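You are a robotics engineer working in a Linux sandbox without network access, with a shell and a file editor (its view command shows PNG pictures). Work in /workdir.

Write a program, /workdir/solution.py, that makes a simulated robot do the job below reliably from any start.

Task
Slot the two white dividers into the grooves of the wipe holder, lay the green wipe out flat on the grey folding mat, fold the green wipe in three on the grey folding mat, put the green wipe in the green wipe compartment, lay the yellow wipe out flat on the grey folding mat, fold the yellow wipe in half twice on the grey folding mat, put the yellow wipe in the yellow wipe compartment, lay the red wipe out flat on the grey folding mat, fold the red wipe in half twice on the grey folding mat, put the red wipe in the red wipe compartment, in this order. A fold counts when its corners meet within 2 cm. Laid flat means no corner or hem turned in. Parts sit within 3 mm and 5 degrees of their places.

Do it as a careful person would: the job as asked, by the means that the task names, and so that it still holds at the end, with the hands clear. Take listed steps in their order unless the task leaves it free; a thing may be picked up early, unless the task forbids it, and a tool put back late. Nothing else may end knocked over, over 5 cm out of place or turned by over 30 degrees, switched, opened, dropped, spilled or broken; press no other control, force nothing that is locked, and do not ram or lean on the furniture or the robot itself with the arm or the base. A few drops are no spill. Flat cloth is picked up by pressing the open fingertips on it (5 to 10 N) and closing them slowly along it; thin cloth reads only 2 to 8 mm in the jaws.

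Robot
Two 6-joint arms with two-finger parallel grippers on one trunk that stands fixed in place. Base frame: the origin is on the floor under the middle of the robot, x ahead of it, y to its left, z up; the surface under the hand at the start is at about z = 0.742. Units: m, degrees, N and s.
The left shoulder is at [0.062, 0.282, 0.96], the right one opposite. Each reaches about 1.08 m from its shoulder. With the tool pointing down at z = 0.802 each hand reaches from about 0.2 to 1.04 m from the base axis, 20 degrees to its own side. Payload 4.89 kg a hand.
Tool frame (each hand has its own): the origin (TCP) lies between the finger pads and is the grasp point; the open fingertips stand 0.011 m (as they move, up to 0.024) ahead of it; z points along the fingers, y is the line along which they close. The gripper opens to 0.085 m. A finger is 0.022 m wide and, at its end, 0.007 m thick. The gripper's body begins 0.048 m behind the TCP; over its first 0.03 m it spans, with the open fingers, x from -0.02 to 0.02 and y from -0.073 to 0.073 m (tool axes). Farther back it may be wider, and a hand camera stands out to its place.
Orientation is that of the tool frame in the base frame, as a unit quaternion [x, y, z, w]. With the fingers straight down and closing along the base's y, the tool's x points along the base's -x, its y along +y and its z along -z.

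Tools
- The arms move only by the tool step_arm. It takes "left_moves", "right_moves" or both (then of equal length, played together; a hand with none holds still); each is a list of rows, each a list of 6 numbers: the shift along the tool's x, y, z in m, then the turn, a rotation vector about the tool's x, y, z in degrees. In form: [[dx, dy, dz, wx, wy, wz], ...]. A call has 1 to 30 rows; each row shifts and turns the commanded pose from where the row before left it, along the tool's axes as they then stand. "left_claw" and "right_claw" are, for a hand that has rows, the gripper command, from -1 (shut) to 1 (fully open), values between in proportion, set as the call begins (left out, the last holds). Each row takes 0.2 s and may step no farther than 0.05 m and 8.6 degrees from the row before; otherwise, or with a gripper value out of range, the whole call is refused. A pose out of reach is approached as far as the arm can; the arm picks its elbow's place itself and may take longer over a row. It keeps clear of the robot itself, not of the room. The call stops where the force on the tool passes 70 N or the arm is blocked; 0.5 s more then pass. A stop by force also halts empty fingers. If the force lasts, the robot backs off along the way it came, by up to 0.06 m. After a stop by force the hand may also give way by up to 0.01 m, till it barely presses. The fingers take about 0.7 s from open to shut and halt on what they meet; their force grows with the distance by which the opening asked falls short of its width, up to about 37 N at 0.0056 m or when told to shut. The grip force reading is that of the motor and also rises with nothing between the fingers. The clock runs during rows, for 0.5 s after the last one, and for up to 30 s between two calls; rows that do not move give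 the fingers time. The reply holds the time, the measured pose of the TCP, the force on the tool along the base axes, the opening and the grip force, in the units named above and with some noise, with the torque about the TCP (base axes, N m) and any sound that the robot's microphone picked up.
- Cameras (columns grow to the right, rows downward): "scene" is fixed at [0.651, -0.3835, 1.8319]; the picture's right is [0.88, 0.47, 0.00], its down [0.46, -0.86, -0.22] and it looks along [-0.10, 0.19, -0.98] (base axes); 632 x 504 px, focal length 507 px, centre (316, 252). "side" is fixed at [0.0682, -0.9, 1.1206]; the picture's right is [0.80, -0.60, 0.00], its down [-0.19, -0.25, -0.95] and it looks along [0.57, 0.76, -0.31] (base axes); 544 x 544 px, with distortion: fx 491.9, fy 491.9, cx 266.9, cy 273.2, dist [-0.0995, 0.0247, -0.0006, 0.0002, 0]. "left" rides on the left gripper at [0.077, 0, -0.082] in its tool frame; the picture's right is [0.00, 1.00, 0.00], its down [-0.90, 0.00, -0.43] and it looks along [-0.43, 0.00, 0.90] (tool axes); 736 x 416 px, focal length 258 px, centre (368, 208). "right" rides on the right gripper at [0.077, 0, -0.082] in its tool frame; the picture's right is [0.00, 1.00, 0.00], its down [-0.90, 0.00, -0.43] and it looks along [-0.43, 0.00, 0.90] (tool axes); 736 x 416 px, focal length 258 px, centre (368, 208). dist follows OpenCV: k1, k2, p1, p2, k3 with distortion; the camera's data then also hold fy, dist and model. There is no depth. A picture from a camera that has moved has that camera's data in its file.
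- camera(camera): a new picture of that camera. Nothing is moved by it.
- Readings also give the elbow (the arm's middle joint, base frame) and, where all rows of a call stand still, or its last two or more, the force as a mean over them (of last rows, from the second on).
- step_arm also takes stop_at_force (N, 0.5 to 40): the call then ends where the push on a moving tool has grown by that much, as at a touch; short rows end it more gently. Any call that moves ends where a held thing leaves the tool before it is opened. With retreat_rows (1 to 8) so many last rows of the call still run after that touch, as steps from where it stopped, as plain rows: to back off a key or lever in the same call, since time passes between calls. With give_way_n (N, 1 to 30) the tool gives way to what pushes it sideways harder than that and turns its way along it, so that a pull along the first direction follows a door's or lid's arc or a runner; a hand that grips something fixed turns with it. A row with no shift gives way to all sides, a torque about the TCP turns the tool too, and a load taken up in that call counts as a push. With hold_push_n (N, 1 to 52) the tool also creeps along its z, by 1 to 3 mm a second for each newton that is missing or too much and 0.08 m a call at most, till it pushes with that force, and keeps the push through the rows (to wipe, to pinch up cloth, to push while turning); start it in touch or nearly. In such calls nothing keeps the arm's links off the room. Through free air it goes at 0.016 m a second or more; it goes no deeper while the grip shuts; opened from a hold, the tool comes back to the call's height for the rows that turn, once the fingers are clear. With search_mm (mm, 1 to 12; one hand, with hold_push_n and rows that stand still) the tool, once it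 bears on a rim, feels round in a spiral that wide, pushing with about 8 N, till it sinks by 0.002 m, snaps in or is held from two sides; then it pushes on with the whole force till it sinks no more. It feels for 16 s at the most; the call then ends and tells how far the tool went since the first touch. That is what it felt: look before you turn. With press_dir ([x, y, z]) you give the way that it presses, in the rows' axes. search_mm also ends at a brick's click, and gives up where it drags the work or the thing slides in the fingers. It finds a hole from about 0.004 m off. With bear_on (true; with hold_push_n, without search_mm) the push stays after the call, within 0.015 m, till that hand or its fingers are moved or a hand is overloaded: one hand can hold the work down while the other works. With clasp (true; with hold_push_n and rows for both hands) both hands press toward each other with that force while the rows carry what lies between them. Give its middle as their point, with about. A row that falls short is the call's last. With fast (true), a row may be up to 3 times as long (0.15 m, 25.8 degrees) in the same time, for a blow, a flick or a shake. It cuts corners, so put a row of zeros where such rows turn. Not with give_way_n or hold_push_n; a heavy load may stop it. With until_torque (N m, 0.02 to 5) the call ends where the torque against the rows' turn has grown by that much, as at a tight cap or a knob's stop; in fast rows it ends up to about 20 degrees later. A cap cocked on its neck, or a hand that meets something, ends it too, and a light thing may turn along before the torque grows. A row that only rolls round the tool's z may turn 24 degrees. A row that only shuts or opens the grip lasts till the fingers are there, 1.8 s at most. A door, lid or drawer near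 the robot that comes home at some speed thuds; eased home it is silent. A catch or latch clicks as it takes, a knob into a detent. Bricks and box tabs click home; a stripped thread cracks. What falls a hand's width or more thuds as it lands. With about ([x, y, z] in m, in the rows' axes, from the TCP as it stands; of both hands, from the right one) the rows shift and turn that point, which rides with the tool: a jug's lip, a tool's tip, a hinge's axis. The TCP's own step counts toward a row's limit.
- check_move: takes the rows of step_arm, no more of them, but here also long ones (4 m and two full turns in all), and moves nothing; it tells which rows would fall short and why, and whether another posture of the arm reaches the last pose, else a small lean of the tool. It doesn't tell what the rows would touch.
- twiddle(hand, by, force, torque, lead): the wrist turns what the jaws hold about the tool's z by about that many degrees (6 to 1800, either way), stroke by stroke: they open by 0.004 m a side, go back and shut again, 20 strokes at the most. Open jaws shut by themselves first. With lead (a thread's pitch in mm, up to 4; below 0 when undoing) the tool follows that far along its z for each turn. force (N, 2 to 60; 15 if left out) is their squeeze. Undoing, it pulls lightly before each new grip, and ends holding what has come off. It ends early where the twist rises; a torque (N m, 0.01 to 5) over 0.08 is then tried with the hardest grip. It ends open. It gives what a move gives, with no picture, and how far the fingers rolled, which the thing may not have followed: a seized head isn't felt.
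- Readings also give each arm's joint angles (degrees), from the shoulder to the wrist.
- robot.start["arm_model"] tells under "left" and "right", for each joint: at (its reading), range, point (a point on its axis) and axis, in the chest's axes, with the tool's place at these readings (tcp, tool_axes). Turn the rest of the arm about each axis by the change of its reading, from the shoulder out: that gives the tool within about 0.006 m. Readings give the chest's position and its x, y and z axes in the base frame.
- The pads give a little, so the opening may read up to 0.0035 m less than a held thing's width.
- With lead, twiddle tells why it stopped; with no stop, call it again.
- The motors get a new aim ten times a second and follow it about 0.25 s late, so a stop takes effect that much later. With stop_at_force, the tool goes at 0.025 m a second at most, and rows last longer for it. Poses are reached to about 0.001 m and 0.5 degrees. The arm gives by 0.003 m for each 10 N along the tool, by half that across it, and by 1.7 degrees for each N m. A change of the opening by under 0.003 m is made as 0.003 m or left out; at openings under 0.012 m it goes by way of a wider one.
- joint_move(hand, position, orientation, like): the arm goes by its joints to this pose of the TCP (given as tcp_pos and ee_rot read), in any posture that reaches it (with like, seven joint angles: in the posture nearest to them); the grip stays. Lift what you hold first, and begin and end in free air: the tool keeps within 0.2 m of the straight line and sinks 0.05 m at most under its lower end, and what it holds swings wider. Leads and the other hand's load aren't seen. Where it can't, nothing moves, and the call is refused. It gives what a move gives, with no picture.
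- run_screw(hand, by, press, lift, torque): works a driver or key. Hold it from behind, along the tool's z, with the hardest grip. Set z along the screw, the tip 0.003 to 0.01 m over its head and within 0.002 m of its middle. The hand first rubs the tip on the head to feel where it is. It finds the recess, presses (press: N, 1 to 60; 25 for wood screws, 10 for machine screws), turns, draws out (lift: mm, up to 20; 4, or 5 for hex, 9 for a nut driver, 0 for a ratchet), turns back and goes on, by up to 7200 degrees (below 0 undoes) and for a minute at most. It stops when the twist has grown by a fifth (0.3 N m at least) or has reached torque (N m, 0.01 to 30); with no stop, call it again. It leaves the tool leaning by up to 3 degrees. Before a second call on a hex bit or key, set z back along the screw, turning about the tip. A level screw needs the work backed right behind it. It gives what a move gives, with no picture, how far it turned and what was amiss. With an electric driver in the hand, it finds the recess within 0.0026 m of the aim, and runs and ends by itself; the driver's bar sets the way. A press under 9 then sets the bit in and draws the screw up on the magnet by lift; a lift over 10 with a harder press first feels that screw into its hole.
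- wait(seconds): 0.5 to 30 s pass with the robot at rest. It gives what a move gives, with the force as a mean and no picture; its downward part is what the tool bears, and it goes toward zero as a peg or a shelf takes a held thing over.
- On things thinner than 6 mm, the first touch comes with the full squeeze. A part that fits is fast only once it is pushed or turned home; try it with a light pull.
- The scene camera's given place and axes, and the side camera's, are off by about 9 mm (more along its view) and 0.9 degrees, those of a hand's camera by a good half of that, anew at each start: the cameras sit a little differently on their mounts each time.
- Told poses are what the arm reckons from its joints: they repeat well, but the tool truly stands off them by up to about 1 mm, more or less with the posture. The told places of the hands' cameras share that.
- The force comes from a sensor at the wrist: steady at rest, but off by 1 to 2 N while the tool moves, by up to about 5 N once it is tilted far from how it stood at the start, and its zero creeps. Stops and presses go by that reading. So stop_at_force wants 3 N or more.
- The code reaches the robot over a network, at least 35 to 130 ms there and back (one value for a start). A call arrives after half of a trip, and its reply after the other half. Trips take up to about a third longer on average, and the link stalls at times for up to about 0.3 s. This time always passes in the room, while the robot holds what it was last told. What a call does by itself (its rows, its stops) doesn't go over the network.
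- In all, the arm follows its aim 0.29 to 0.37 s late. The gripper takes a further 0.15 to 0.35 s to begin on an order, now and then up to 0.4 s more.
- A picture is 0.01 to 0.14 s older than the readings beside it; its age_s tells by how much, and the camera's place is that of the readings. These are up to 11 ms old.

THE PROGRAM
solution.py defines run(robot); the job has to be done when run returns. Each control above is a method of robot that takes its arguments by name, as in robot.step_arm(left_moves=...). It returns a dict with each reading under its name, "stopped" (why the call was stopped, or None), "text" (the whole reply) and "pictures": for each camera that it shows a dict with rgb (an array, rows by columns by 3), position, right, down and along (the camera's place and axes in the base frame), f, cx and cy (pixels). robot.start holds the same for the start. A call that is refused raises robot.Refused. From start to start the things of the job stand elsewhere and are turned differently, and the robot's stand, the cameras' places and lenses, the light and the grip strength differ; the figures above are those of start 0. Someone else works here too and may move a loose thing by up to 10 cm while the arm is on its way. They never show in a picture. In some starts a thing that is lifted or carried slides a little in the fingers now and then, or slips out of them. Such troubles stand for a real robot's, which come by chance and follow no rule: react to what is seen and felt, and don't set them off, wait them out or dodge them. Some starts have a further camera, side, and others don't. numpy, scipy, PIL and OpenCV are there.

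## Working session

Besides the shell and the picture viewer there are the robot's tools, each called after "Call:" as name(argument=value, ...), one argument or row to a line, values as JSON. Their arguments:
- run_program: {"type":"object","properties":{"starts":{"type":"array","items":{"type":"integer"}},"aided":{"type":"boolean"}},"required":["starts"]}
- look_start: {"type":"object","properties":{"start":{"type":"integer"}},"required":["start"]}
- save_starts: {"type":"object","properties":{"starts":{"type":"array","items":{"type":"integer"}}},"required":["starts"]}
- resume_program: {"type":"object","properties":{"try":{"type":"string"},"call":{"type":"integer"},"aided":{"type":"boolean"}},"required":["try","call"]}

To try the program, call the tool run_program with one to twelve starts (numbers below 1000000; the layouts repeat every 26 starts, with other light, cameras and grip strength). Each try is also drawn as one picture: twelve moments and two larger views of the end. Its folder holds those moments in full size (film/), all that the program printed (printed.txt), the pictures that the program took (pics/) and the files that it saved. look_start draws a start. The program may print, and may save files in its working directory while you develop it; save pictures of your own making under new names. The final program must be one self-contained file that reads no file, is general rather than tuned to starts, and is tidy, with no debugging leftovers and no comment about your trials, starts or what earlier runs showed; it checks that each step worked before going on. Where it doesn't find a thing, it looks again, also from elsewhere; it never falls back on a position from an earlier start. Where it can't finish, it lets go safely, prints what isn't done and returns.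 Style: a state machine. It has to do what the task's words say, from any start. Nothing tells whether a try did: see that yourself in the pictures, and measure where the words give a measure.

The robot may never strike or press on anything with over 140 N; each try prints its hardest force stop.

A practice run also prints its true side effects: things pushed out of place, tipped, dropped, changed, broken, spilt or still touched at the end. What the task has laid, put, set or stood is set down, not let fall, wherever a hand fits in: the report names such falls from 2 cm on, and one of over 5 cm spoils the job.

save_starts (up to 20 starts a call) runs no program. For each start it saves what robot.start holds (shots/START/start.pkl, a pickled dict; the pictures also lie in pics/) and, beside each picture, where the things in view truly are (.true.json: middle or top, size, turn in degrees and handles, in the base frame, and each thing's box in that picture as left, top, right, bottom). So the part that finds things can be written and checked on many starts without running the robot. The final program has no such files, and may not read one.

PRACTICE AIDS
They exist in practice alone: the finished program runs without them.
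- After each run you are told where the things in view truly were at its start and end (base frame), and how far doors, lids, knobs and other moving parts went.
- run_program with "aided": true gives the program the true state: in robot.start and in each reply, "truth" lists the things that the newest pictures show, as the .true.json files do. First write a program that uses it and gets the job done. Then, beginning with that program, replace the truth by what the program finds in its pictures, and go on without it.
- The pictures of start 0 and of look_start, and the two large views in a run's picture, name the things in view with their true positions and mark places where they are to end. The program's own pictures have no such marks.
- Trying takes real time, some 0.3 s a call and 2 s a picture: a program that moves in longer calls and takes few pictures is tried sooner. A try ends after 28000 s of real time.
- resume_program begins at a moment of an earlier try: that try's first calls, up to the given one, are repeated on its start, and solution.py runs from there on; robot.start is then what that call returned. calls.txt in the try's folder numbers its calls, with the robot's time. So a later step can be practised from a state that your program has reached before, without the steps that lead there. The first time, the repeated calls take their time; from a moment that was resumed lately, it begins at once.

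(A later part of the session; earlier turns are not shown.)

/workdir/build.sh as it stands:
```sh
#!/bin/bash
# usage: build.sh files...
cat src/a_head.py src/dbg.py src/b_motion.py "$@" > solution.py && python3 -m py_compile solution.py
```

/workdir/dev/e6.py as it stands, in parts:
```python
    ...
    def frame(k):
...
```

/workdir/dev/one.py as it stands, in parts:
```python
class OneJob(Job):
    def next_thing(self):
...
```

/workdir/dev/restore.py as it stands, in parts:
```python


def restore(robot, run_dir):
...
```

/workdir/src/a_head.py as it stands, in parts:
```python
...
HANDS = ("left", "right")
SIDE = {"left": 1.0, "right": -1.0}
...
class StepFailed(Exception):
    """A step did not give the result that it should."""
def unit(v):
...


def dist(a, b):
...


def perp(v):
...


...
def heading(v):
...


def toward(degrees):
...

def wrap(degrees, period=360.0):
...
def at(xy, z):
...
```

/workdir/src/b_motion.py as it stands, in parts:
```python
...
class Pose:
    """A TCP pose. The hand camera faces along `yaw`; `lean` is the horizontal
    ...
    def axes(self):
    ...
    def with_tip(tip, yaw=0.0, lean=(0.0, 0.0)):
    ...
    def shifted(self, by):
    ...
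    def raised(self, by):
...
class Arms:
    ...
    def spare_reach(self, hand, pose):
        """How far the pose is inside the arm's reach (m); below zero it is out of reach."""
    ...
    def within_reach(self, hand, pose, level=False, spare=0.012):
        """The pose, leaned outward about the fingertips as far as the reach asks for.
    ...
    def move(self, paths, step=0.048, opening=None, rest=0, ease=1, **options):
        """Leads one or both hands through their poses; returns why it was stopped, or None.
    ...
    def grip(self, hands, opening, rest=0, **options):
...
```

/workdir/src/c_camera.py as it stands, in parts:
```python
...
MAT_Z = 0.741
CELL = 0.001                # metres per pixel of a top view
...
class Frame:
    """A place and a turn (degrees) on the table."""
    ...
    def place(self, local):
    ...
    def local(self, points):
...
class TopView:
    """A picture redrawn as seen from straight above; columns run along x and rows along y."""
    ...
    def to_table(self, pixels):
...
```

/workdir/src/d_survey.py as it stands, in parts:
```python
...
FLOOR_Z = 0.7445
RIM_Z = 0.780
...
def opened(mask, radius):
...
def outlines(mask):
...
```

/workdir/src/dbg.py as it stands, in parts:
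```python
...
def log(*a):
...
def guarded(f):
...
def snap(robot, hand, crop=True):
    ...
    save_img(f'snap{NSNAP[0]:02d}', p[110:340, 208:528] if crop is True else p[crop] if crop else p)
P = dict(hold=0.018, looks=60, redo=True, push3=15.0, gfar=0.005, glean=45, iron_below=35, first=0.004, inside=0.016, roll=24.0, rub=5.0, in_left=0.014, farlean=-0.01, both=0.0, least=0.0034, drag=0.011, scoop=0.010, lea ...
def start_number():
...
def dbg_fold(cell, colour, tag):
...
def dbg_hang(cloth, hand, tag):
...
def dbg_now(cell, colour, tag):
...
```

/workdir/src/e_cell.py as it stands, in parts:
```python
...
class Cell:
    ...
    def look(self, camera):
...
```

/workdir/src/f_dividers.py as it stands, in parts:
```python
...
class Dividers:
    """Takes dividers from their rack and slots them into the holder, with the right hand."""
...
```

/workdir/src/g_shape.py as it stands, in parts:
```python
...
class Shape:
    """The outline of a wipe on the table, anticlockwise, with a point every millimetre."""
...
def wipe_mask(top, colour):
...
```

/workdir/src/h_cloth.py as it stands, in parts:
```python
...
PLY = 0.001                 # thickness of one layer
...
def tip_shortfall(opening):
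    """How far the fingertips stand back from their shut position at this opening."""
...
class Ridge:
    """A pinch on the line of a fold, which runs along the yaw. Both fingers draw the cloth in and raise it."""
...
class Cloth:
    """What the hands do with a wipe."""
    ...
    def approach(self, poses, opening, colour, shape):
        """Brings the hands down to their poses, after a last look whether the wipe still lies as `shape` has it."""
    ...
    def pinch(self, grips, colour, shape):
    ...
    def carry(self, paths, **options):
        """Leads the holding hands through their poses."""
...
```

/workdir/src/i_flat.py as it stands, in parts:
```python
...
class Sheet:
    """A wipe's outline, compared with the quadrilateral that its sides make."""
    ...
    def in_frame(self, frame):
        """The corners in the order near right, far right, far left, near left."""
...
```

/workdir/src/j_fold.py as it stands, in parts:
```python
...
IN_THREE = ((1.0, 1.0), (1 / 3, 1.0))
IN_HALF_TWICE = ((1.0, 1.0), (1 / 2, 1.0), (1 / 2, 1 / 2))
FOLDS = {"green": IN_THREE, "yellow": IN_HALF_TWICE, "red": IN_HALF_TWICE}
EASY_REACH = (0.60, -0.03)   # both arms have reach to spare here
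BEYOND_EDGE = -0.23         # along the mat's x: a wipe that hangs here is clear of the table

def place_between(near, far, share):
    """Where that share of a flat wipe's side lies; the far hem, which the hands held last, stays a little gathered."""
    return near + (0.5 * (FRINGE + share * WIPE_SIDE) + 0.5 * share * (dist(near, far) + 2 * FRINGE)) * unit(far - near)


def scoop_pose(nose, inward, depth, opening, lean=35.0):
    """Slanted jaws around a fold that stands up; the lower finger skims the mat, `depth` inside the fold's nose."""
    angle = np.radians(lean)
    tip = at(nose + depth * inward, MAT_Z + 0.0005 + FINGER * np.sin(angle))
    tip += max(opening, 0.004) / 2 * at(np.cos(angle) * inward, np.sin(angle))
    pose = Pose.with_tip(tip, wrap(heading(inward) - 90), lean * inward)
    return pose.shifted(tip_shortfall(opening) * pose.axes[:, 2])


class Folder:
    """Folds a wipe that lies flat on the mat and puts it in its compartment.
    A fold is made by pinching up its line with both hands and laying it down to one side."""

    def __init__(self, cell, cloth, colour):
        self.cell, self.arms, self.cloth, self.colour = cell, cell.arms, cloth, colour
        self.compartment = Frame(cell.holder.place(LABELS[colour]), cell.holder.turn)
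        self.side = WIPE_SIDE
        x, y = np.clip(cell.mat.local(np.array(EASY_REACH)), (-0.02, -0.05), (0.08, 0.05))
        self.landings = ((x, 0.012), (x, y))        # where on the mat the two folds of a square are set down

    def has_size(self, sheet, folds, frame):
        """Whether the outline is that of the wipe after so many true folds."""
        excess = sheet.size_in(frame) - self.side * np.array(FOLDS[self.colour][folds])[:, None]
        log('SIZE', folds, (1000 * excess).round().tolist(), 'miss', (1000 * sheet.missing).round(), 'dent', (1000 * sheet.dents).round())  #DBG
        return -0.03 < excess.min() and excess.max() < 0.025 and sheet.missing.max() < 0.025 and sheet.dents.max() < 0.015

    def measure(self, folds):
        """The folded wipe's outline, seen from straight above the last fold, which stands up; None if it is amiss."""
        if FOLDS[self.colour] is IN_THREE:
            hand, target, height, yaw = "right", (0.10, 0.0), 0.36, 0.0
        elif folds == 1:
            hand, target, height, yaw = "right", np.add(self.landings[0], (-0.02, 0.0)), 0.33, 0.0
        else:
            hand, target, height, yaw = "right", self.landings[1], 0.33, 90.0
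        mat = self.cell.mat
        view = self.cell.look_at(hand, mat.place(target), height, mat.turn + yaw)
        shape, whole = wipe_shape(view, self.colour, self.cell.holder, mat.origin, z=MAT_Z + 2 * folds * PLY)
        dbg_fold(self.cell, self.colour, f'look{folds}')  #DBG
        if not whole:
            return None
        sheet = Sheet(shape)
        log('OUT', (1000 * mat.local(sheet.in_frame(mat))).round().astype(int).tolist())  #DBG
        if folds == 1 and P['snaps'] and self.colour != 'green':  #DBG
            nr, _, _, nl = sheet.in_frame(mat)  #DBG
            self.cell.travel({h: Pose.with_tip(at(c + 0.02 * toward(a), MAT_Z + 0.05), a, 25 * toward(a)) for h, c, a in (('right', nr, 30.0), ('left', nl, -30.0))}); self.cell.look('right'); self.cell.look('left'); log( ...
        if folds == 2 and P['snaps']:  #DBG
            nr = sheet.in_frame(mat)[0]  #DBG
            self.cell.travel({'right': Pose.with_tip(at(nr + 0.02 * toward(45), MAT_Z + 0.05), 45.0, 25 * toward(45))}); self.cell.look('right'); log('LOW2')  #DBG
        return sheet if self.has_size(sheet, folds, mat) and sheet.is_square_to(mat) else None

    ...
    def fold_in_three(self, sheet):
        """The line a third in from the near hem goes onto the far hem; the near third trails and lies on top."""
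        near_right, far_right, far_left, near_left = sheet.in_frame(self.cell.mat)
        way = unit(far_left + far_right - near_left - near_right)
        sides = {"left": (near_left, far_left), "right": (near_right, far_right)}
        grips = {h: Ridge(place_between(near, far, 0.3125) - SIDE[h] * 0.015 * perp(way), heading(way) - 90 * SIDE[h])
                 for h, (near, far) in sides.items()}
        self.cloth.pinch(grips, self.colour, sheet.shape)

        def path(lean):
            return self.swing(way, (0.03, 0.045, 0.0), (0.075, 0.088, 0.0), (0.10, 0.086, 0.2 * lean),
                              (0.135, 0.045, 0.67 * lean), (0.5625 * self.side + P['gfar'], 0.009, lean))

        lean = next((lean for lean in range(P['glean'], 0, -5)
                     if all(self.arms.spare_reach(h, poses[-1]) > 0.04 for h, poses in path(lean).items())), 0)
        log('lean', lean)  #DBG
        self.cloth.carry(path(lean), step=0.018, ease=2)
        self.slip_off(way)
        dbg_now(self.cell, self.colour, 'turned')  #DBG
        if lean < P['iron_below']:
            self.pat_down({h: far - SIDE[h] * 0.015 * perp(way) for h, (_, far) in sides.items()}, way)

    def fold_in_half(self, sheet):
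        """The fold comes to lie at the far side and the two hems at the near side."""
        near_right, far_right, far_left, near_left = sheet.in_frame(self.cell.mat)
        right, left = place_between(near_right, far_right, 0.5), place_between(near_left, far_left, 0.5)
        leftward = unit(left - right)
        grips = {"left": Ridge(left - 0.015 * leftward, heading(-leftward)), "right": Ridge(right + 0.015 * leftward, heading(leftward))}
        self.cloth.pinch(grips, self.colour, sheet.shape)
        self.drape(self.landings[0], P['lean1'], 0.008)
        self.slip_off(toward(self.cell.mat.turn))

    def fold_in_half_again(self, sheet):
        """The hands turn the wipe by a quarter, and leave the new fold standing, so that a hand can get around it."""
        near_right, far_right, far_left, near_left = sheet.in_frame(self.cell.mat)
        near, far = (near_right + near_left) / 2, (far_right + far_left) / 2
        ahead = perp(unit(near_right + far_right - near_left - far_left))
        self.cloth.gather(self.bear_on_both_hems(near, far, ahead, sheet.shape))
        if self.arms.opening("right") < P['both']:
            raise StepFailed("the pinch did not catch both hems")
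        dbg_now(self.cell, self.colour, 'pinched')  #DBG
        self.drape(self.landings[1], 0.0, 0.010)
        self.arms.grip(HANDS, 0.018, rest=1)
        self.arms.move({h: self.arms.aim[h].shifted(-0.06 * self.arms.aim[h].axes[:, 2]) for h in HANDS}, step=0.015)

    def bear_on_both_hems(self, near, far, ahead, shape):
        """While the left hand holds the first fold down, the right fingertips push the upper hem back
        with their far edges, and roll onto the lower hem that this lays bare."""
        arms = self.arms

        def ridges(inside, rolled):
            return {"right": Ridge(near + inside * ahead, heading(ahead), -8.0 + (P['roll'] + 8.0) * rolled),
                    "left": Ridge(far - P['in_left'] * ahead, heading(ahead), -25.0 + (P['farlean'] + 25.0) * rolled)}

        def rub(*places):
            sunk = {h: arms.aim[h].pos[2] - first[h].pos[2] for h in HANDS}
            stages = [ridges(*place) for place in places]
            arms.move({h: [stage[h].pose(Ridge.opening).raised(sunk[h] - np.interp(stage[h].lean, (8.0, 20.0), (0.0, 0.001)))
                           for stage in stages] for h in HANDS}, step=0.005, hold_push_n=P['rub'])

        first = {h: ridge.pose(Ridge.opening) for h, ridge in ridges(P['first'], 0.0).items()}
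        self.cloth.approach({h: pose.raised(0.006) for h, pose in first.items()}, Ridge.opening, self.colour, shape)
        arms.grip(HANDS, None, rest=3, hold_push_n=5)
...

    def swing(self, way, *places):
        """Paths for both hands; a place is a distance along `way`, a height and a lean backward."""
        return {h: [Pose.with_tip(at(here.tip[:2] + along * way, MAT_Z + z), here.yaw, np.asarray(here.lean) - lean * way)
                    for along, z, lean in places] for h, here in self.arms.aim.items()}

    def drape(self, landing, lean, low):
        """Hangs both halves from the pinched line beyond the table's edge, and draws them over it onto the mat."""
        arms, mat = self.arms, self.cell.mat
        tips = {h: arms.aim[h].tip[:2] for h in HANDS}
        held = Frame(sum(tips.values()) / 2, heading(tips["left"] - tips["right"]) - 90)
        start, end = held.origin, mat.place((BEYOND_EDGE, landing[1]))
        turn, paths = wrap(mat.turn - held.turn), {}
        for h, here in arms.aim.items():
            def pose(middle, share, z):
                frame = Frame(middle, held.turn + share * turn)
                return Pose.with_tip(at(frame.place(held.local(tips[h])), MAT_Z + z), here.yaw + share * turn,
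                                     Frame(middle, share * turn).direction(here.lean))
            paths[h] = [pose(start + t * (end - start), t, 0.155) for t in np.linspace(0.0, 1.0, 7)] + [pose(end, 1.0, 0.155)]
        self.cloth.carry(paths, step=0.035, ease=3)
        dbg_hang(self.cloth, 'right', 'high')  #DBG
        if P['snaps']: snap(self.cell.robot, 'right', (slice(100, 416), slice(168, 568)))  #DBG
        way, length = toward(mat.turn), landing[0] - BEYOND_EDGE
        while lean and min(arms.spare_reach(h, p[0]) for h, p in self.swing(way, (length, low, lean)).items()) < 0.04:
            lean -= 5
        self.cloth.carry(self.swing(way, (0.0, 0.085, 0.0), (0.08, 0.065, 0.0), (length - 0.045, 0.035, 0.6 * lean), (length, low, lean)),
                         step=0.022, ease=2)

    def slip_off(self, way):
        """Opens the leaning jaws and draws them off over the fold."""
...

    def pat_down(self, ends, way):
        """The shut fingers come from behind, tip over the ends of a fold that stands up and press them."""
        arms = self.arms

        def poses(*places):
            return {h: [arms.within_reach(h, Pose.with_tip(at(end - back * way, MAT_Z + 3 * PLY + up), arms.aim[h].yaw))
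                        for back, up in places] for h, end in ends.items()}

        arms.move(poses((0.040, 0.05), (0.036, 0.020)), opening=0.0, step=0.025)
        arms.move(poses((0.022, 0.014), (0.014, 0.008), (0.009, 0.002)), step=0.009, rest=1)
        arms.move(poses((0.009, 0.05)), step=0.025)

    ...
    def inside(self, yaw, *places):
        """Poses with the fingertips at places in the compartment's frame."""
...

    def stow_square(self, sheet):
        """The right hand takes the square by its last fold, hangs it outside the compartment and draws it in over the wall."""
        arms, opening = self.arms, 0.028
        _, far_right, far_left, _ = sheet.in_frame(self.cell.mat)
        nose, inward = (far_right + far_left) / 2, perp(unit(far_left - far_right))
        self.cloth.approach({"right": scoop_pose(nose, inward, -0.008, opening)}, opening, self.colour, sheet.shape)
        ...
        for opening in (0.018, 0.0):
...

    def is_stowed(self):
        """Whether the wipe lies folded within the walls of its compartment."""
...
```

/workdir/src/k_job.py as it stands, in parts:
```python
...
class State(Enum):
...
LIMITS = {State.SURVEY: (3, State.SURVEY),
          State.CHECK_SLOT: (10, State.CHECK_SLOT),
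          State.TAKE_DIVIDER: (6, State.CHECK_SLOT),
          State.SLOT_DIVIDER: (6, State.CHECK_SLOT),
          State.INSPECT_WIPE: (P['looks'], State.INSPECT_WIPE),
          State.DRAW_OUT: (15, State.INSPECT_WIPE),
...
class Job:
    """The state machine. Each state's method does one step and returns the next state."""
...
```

```bash
cd /workdir && python3 - <<'E'
import re
s=open('src/j_fold.py').read()
def cut(s,a,b,new):
    i=s.index(a); j=s.index(b,i); return s[:i]+new+s[j:]
s=s.replace('IN_HALF_TWICE = ((1.0, 1.0), (1 / 2, 1.0), (1 / 2, 1 / 2))','IN_HALF_TWICE = ((1.0, 1.0), (1.0, 1 / 2), (1 / 2, 1 / 2))')
s=cut(s,'EASY_REACH =','\n\ndef place_between','''TABLE_EDGE = -0.19          # along the mat's x
OVERHANG = 0.025            # by so much an end sticks out over the table's edge to be taken by its faces
FACE_BITE = 0.017           # how much of it the jaws then hold
TAIL = -0.15                # along the mat's x: where the open end of a square is laid
''')
s=cut(s,'def scoop_pose','\n\nclass Folder','''def slanted_pose(point, z, inward, opening, lean=45.0):
    """Slanted jaws, one above the other, with the lower pad's end at the point and this high above the mat."""
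    angle = np.radians(lean)
    tip = at(point, MAT_Z + z) + max(opening, 0.004) / 2 * at(np.cos(angle) * inward, np.sin(angle))
    pose = Pose.with_tip(tip, wrap(heading(inward) - 90), lean * inward)
    return pose.shifted(tip_shortfall(opening) * pose.axes[:, 2])


def near_end(sheet, frame):
    """The middle of the sheet's near side, and the way from there into the sheet."""
    near_right, far_right, far_left, near_left = sheet.in_frame(frame)
    return (near_right + near_left) / 2, unit(far_right + far_left - near_right - near_left)
''')
s=cut(s,'        x, y = np.clip(cell.mat.local','\n    def has_size','''        self.hand_side = 1.0 if cell.mat.origin[1] < 0.015 else -1.0      # the side of the robot's middle
''')
s=cut(s,'        if FOLDS[self.colour] is IN_THREE:\n            hand, target','        mat = self.cell.mat\n        view','''        if FOLDS[self.colour] is IN_THREE:
            hand, target, height, yaw = "right", (0.10, 0.0), 0.36, 0.0
        else:
            hand, target, height, yaw = "right", (-0.08, 0.0), (0.30, 0.24)[folds - 1], -90.0
''')
s=cut(s,"        if folds == 1 and P['snaps']","        return sheet if self.has_size","")
s=cut(s,'    def fold_in_half(self','    def swing(self','''    def fold_in_half(self, sheet):
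        """The halved wipe is turned by a quarter as it is laid down, and one end is left over the table's edge."""
        near_right, far_right, far_left, near_left = sheet.in_frame(self.cell.mat)
        right, left = place_between(near_right, far_right, 0.5), place_between(near_left, far_left, 0.5)
        leftward, side = unit(left - right), self.hand_side
        yaw = heading(-side * leftward)
        self.cloth.pinch({"left": Ridge(left - 0.015 * leftward, yaw), "right": Ridge(right + 0.015 * leftward, yaw)},
                         self.colour, sheet.shape)
        arms, mat = self.arms, self.cell.mat
        width = dist(arms.aim["left"].tip, arms.aim["right"].tip)

        def paths(*places):
            """A place is that of the near hand on the mat, the turn about it, a height and a lean backward."""
            poses = {h: [] for h in HANDS}
            for x, y, turn, z, lean in places:
                way = toward(mat.turn + side * turn)
                for h in HANDS:
                    tip = mat.place((x, side * y)) + (SIDE[h] - side) * width / 2 * perp(way)
                    poses[h].append(Pose.with_tip(at(tip, MAT_Z + z), heading(way) - 90 * side, -lean * way))
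            return poses

        out, end = TABLE_EDGE - 0.04, TABLE_EDGE - OVERHANG + 0.015
        hung = paths((out, 0.09, 0.0, 0.155, 0.0))
        self.cloth.carry({h: [arms.aim[h].raised(0.155)] + hung[h] for h in HANDS}, step=0.035, ease=3)
        lean = next((lean for lean in range(P['lean1'], 0, -5)
                     if all(arms.spare_reach(h, p[0]) > 0.02 for h, p in paths((end, 0.07, 90.0, 0.008, lean)).items())), 0)
        log('lean', lean)  #DBG
        fan = [(np.interp(turn, (0, 45), (out, end)), np.interp(turn, (15, 60), (0.09, 0.03)), turn,
                np.interp(turn, (0, 90), (0.085, 0.035)), np.interp(turn, (45, 90), (0.0, 0.6 * lean))) for turn in range(0, 91, 15)]
        self.cloth.carry(paths(*fan, (end, 0.07, 90.0, 0.008, lean)), step=0.022, ease=2)
        self.slip_off(HANDS, toward(mat.turn + 90 * side))

    def take_overhang(self, sheet, layers):
        """The right hand gets one finger under the end that overhangs the table, and shuts the other on it."""
        arms, opening = self.arms, 0.044
        end, inward = near_end(sheet, self.cell.mat)
        under = end + 0.015 * inward
        self.cloth.approach({"right": slanted_pose(end - 0.008 * inward, -0.015, inward, opening)}, opening, self.colour, sheet.shape)
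        arms.move({"right": [slanted_pose(under, z, inward, opening) for z in (-0.015, 0.001)]}, step=0.008)
        if P['snaps']: snap(self.cell.robot, 'right')  #DBG
        for opening in (0.028, 0.014, 0.0):
            arms.move({"right": slanted_pose(under, 0.001, inward, opening)}, opening=opening, rest=2)
        if P['snaps']: snap(self.cell.robot, 'right')  #DBG
        log('PINCH', layers, arms.opening('right'))  #DBG
        dbg_now(self.cell, self.colour, 'pinched')  #DBG
        if arms.opening("right") < (layers - P['ply']) * PLY:
            raise StepFailed("the fingers did not catch all layers")

    def fold_in_half_again(self, sheet):
        """The overhanging end is hung up, drawn over the mat and brought back onto the other end."""
        mat, arms = self.cell.mat, self.arms
        self.take_overhang(sheet, 2)

        def path(frame, *places):
            return {"right": [Pose.with_tip(at(frame.place((x, 0.0)), MAT_Z + z), frame.turn - 90, lean * toward(frame.turn))
                              for x, z, lean in places]}

        out, half = TABLE_EDGE - 0.035, self.side / 2
        self.cloth.carry(path(mat, (TABLE_EDGE, 0.09, 20.0), (out, 0.30, 0.0), (out, 0.30, 0.0)), step=0.035, ease=3)
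        dbg_hang(self.cloth, 'right', 'high')  #DBG
        self.cloth.carry(path(mat, (out, 0.19, 0.0), (-0.08, 0.12, 0.0), (TAIL + self.side - 0.045, 0.07, 0.0)), step=0.03, ease=3)
        tail = self.find_tail()
        self.cloth.carry(path(tail, (half + 0.04, 0.09, 0.0), (half, 0.10, 0.0), (half - 0.05, 0.08, 10.0), (0.045, 0.04, 30.0),
                              (FACE_BITE + P['place'], 0.011, 45.0)), step=0.018, ease=2)
        dbg_now(self.cell, self.colour, 'placed')  #DBG
        if P['snaps']: snap(self.cell.robot, 'right')  #DBG
        self.slip_off(["right"], -toward(tail.turn))

    def find_tail(self):
        """The middle of the strip's end that lies on the mat, and the way along the strip, seen from the holding hand."""
        mat = self.cell.mat
        top = TopView(self.cell.look("right"), mat.place((TAIL, 0.0)), 0.16, MAT_Z + 2 * PLY)
        dbg_fold(self.cell, self.colour, 'laid')  #DBG
        mask = opened(wipe_mask(top, self.colour), 2) & (mat.local(top.grid)[..., 0] < TAIL + 0.10)
        found = outlines(mask)
        if not found or cv2.contourArea(found[0].astype(np.float32)) * CELL ** 2 < 0.006:
            raise StepFailed("the end of the wipe is not where it should be")
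        end, inward = near_end(Sheet(Shape(top.to_table(found[0]))), mat)
        log('TAIL', (1000 * mat.local(end)).round(), round(heading(inward), 1))  #DBG
        return Frame(end, heading(inward))

''')
s=cut(s,'    def drape(self','    def pat_down','''    def slip_off(self, hands, way):
        """Opens the leaning jaws and draws them off over the edge that they held."""
        arms = self.arms
        arms.move({h: arms.aim[h].raised(0.005) for h in hands}, opening=0.016, rest=1)
        arms.move({h: [arms.within_reach(h, arms.aim[h].shifted(at(ahead * way, up))) for ahead, up in ((0.025, 0.012), (0.035, 0.06))]
                   for h in hands}, step=0.015)

''')
s=s.replace('self.slip_off(way)','self.slip_off(HANDS, way)')
s=cut(s,'    def stow_square(self','    def is_stowed','''    def push_to_edge(self, sheet):
        """The open fingers push the square by its last fold till its open end overhangs the table; gives its new outline."""
        mat = self.cell.mat
        _, far_right, far_left, _ = sheet.in_frame(mat)
        nose, (end, inward) = (far_right + far_left) / 2, near_end(sheet, mat)
        way = mat.local(end)[0] - TABLE_EDGE + OVERHANG
        height = MAT_Z + 0.002 - tip_shortfall(0.07)
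        first, last = (Pose.with_tip(at(nose + (0.011 + back) * inward, height), heading(inward)) for back in (0.012, -way))
        self.cloth.approach({"right": first}, 0.07, self.colour, sheet.shape)
        self.arms.move({"right": [last, last.shifted(at(0.012 * inward, 0.0)), last.shifted(at(0.012 * inward, 0.05))]}, step=0.012)
        return self.measure(2)

    def stow_square(self, sheet):
        """The right hand takes the square by its open end, hangs it outside the compartment and draws it in over the wall."""
        arms, mat = self.arms, self.cell.mat
        sheet = self.push_to_edge(sheet)
        if sheet is None:
            raise StepFailed("the fold has come apart")
        self.take_overhang(sheet, 4)
        here = arms.aim["right"]
        lifted = [Pose.with_tip(at(here.tip, MAT_Z + 0.07), here.yaw, 20 * toward(mat.turn)),
                  Pose.with_tip(at(here.tip, RIM_Z + 0.16), here.yaw)]
        self.cloth.carry({"right": lifted + self.inside(-90.0, (-0.13, 0.0, RIM_Z + 0.16))}, step=0.035, ease=3)
        dbg_hang(self.cloth, 'right', 'high %.4f' % self.arms.opening('right'))  #DBG
        self.cloth.carry({"right": self.inside(-90.0, (-0.13, 0.0, RIM_Z + 0.09), (-0.06, 0.0, RIM_Z + 0.08),
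                                               (0.01, 0.0, RIM_Z + 0.035), (0.054, 0.0, FLOOR_Z + 0.008))}, step=0.022, ease=2)
        arms.grip(["right"], 0.02, rest=1)
        arms.move({"right": arms.aim["right"].raised(0.08)}, step=0.02)

''')
open('src/j_fold.py','w').write(s)
d=open('src/dbg.py').read()
d=d.replace("P = dict(","P = dict(ply=1.5, place=0.0, ")
d=d.replace("tents=True)","tents=False)")
open('src/dbg.py','w').write(d)
E
cat > dev/f1.py <<'E'
def run(robot):
    cell = restore(robot, '096_start22'); job = Job.__new__(Job)
    job.cell, job.cloth, job.dividers = cell, Cloth(cell), Dividers(cell)
    job.slots, job.colours, job.visits, job.previous, job.folds = [], ['red'], Counter(), None, 0
    P.update(colour='red', snaps=True, redo=False); LIMITS[State.INSPECT_WIPE] = (1, State.INSPECT_WIPE)
    job.run(job.next_thing())
run = guarded(run)
E
./build.sh src/[c-k]_*.py dev/restore.py dev/f1.py; sed -n '/^def outlines/,/^$/p' src/d_survey.py
```

```text
def outlines(mask):
    found, _ = cv2.findContours(mask.astype(np.uint8), cv2.RETR_EXTERNAL, cv2.CHAIN_APPROX_NONE)
    return sorted((c[:, 0].astype(np.float32) for c in found), key=cv2.contourArea, reverse=True)
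```

Call:
resume_program(
  try="096_start22",
  call=64,
  aided=true,
)

```text
start 22: the program ran to its end; ended at 181 s after 47 calls; force stops 0; side effects: none; picture: runs/099_start22/film.png
truly, at the start (base frame, m): white divider middle [0.701, -0.365, 0.78], turned -90.0 degrees; white divider middle [0.745, -0.365, 0.78], turned -90.0 degrees; green wipe middle [0.773, 0.044, 0.754], its own corners [[0.785, 0.085, 0.741], [0.719, 0.136, 0.751], [0.746, -0.054, 0.741], [0.843, -0.058, 0.743]], 34% lying open; grey folding mat top [0.488, -0.005, 0.741], turned -90.0 degrees; green wipe compartment top [0.594, -0.373, 0.744], turned -90.0 degrees; yellow wipe middle [0.43, 0.308, 0.756], its own corners [[0.41, 0.272, 0.741], [0.478, 0.209, 0.756], [0.455, 0.411, 0.741], [0.35, 0.363, 0.742]], 28% lying open; yellow wipe compartment top [0.432, -0.287, 0.744], turned -90.0 degrees; red wipe middle [0.723, 0.383, 0.755], its own corners [[0.694, 0.367, 0.741], [0.645, 0.306, 0.748], [0.828, 0.4, 0.741], [0.799, 0.49, 0.742]], 35% lying open; red wipe compartment top [0.432, -0.459, 0.744], turned -90.0 degrees
truly, at the end (base frame, m): white divider middle [0.701, -0.365, 0.78], turned -90.0 degrees; white divider middle [0.745, -0.365, 0.78], turned -90.0 degrees; green wipe middle [0.773, 0.044, 0.754], its own corners [[0.785, 0.085, 0.741], [0.719, 0.136, 0.751], [0.746, -0.054, 0.741], [0.843, -0.058, 0.743]], 34% lying open; grey folding mat top [0.488, -0.005, 0.741], turned -90.0 degrees; green wipe compartment top [0.594, -0.373, 0.744], turned -90.0 degrees; yellow wipe middle [0.43, 0.308, 0.756], its own corners [[0.41, 0.272, 0.741], [0.478, 0.209, 0.755], [0.455, 0.411, 0.741], [0.35, 0.363, 0.742]], 28%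 lying open; yellow wipe compartment top [0.432, -0.287, 0.744], turned -90.0 degrees; red wipe middle [0.373, -0.002, 0.751], its own corners [[0.286, -0.049, 0.744], [0.318, -0.063, 0.75], [0.285, -0.038, 0.739], [0.319, -0.051, 0.745]], 25% lying open; red wipe compartment top [0.432, -0.459, 0.744], turned -90.0 degrees
stow: the fold has come apart
Not done: the red wipe
```

```bash
cd /workdir; grep -E 'TRUE|HANG|PINCH|TAIL|SIZE|lean|FAILED' runs/099_start22/log.txt | cut -c1-260; ls runs/099_start22
```

```text
[  183] TRUE look0 r 0.99 -144,148,8 -146,-129,1 125,-126,13 132,147,3 
[  212] PINCH [('l', 'R', 0, 0.0027), ('r', 'R', 0, 0.0027)]
[  221] lean 30
[  253] TRUE look1 r 0.52 -215,-51,3 62,-53,7 63,-56,2 -213,-50,-9 max2d 3 3d 12
[  253] SIZE 1 [[-8.0, -4.0], [1.0, 1.0]] miss [2. 4. 3. 9.] dent [1. 1. 1. 3.]
[  274] PINCH 2 0.0023
[  274] TRUE pinched r 0.5 -223,-45,2 53,-55,7 57,-57,1 -219,-40,-1 max2d 6 3d 7
[  284] HANG high -5,-64,20 2,-55,-251 -1,-41,-278 3,-60,-1
[  297] TRUE laid r 0.43 76,-62,93 -142,-71,9 -172,-54,4 80,-60,73 max2d 34 3d 35
[  297] TAIL [-168.   -1.] -1.4
[  311] TRUE placed r 0.25 -177,-62,11 -143,-72,8 -172,-54,5 -137,-61,6 max2d 40 3d 40
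[  320] TRUE look2 r 0.26 -170,-64,8 -142,-72,8 -172,-54,2 -136,-62,6 max2d 37 3d 37
[  320] SIZE 2 [[14.0, -10.0], [-3.0, 6.0]] miss [ 3.  5. 12.  3.] dent [2. 0. 2. 2.]
[  332] TRUE look2 r 0.25 -202,-45,3 -170,-59,9 -203,-34,-2 -169,-47,4 max2d 41 3d 43
[  332] SIZE 2 [[10.0, -19.0], [-6.0, 7.0]] miss [ 4.  6. 11.  5.] dent [3. 2. 1. 2.]
[  332] FAILED the fold has come apart
[  334] TRUE look2 r 0.25 -202,-45,3 -170,-59,9 -203,-34,-2 -169,-47,4 max2d 41 3d 43
[  334] SIZE 2 [[10.0, -19.0], [-6.0, 7.0]] miss [ 4.  6. 11.  5.] dent [3. 2. 1. 2.]
calls.txt
film
film.png
log.txt
look001_left.pkl
look002_left.pkl
look003_right.pkl
look004_right.pkl
look005_right.pkl
look006_right.pkl
look007_right.pkl
look008_right.pkl
look009_right.pkl
pics
printed.txt
snap01.jpg
snap02.jpg
snap03.jpg
solution.py
```

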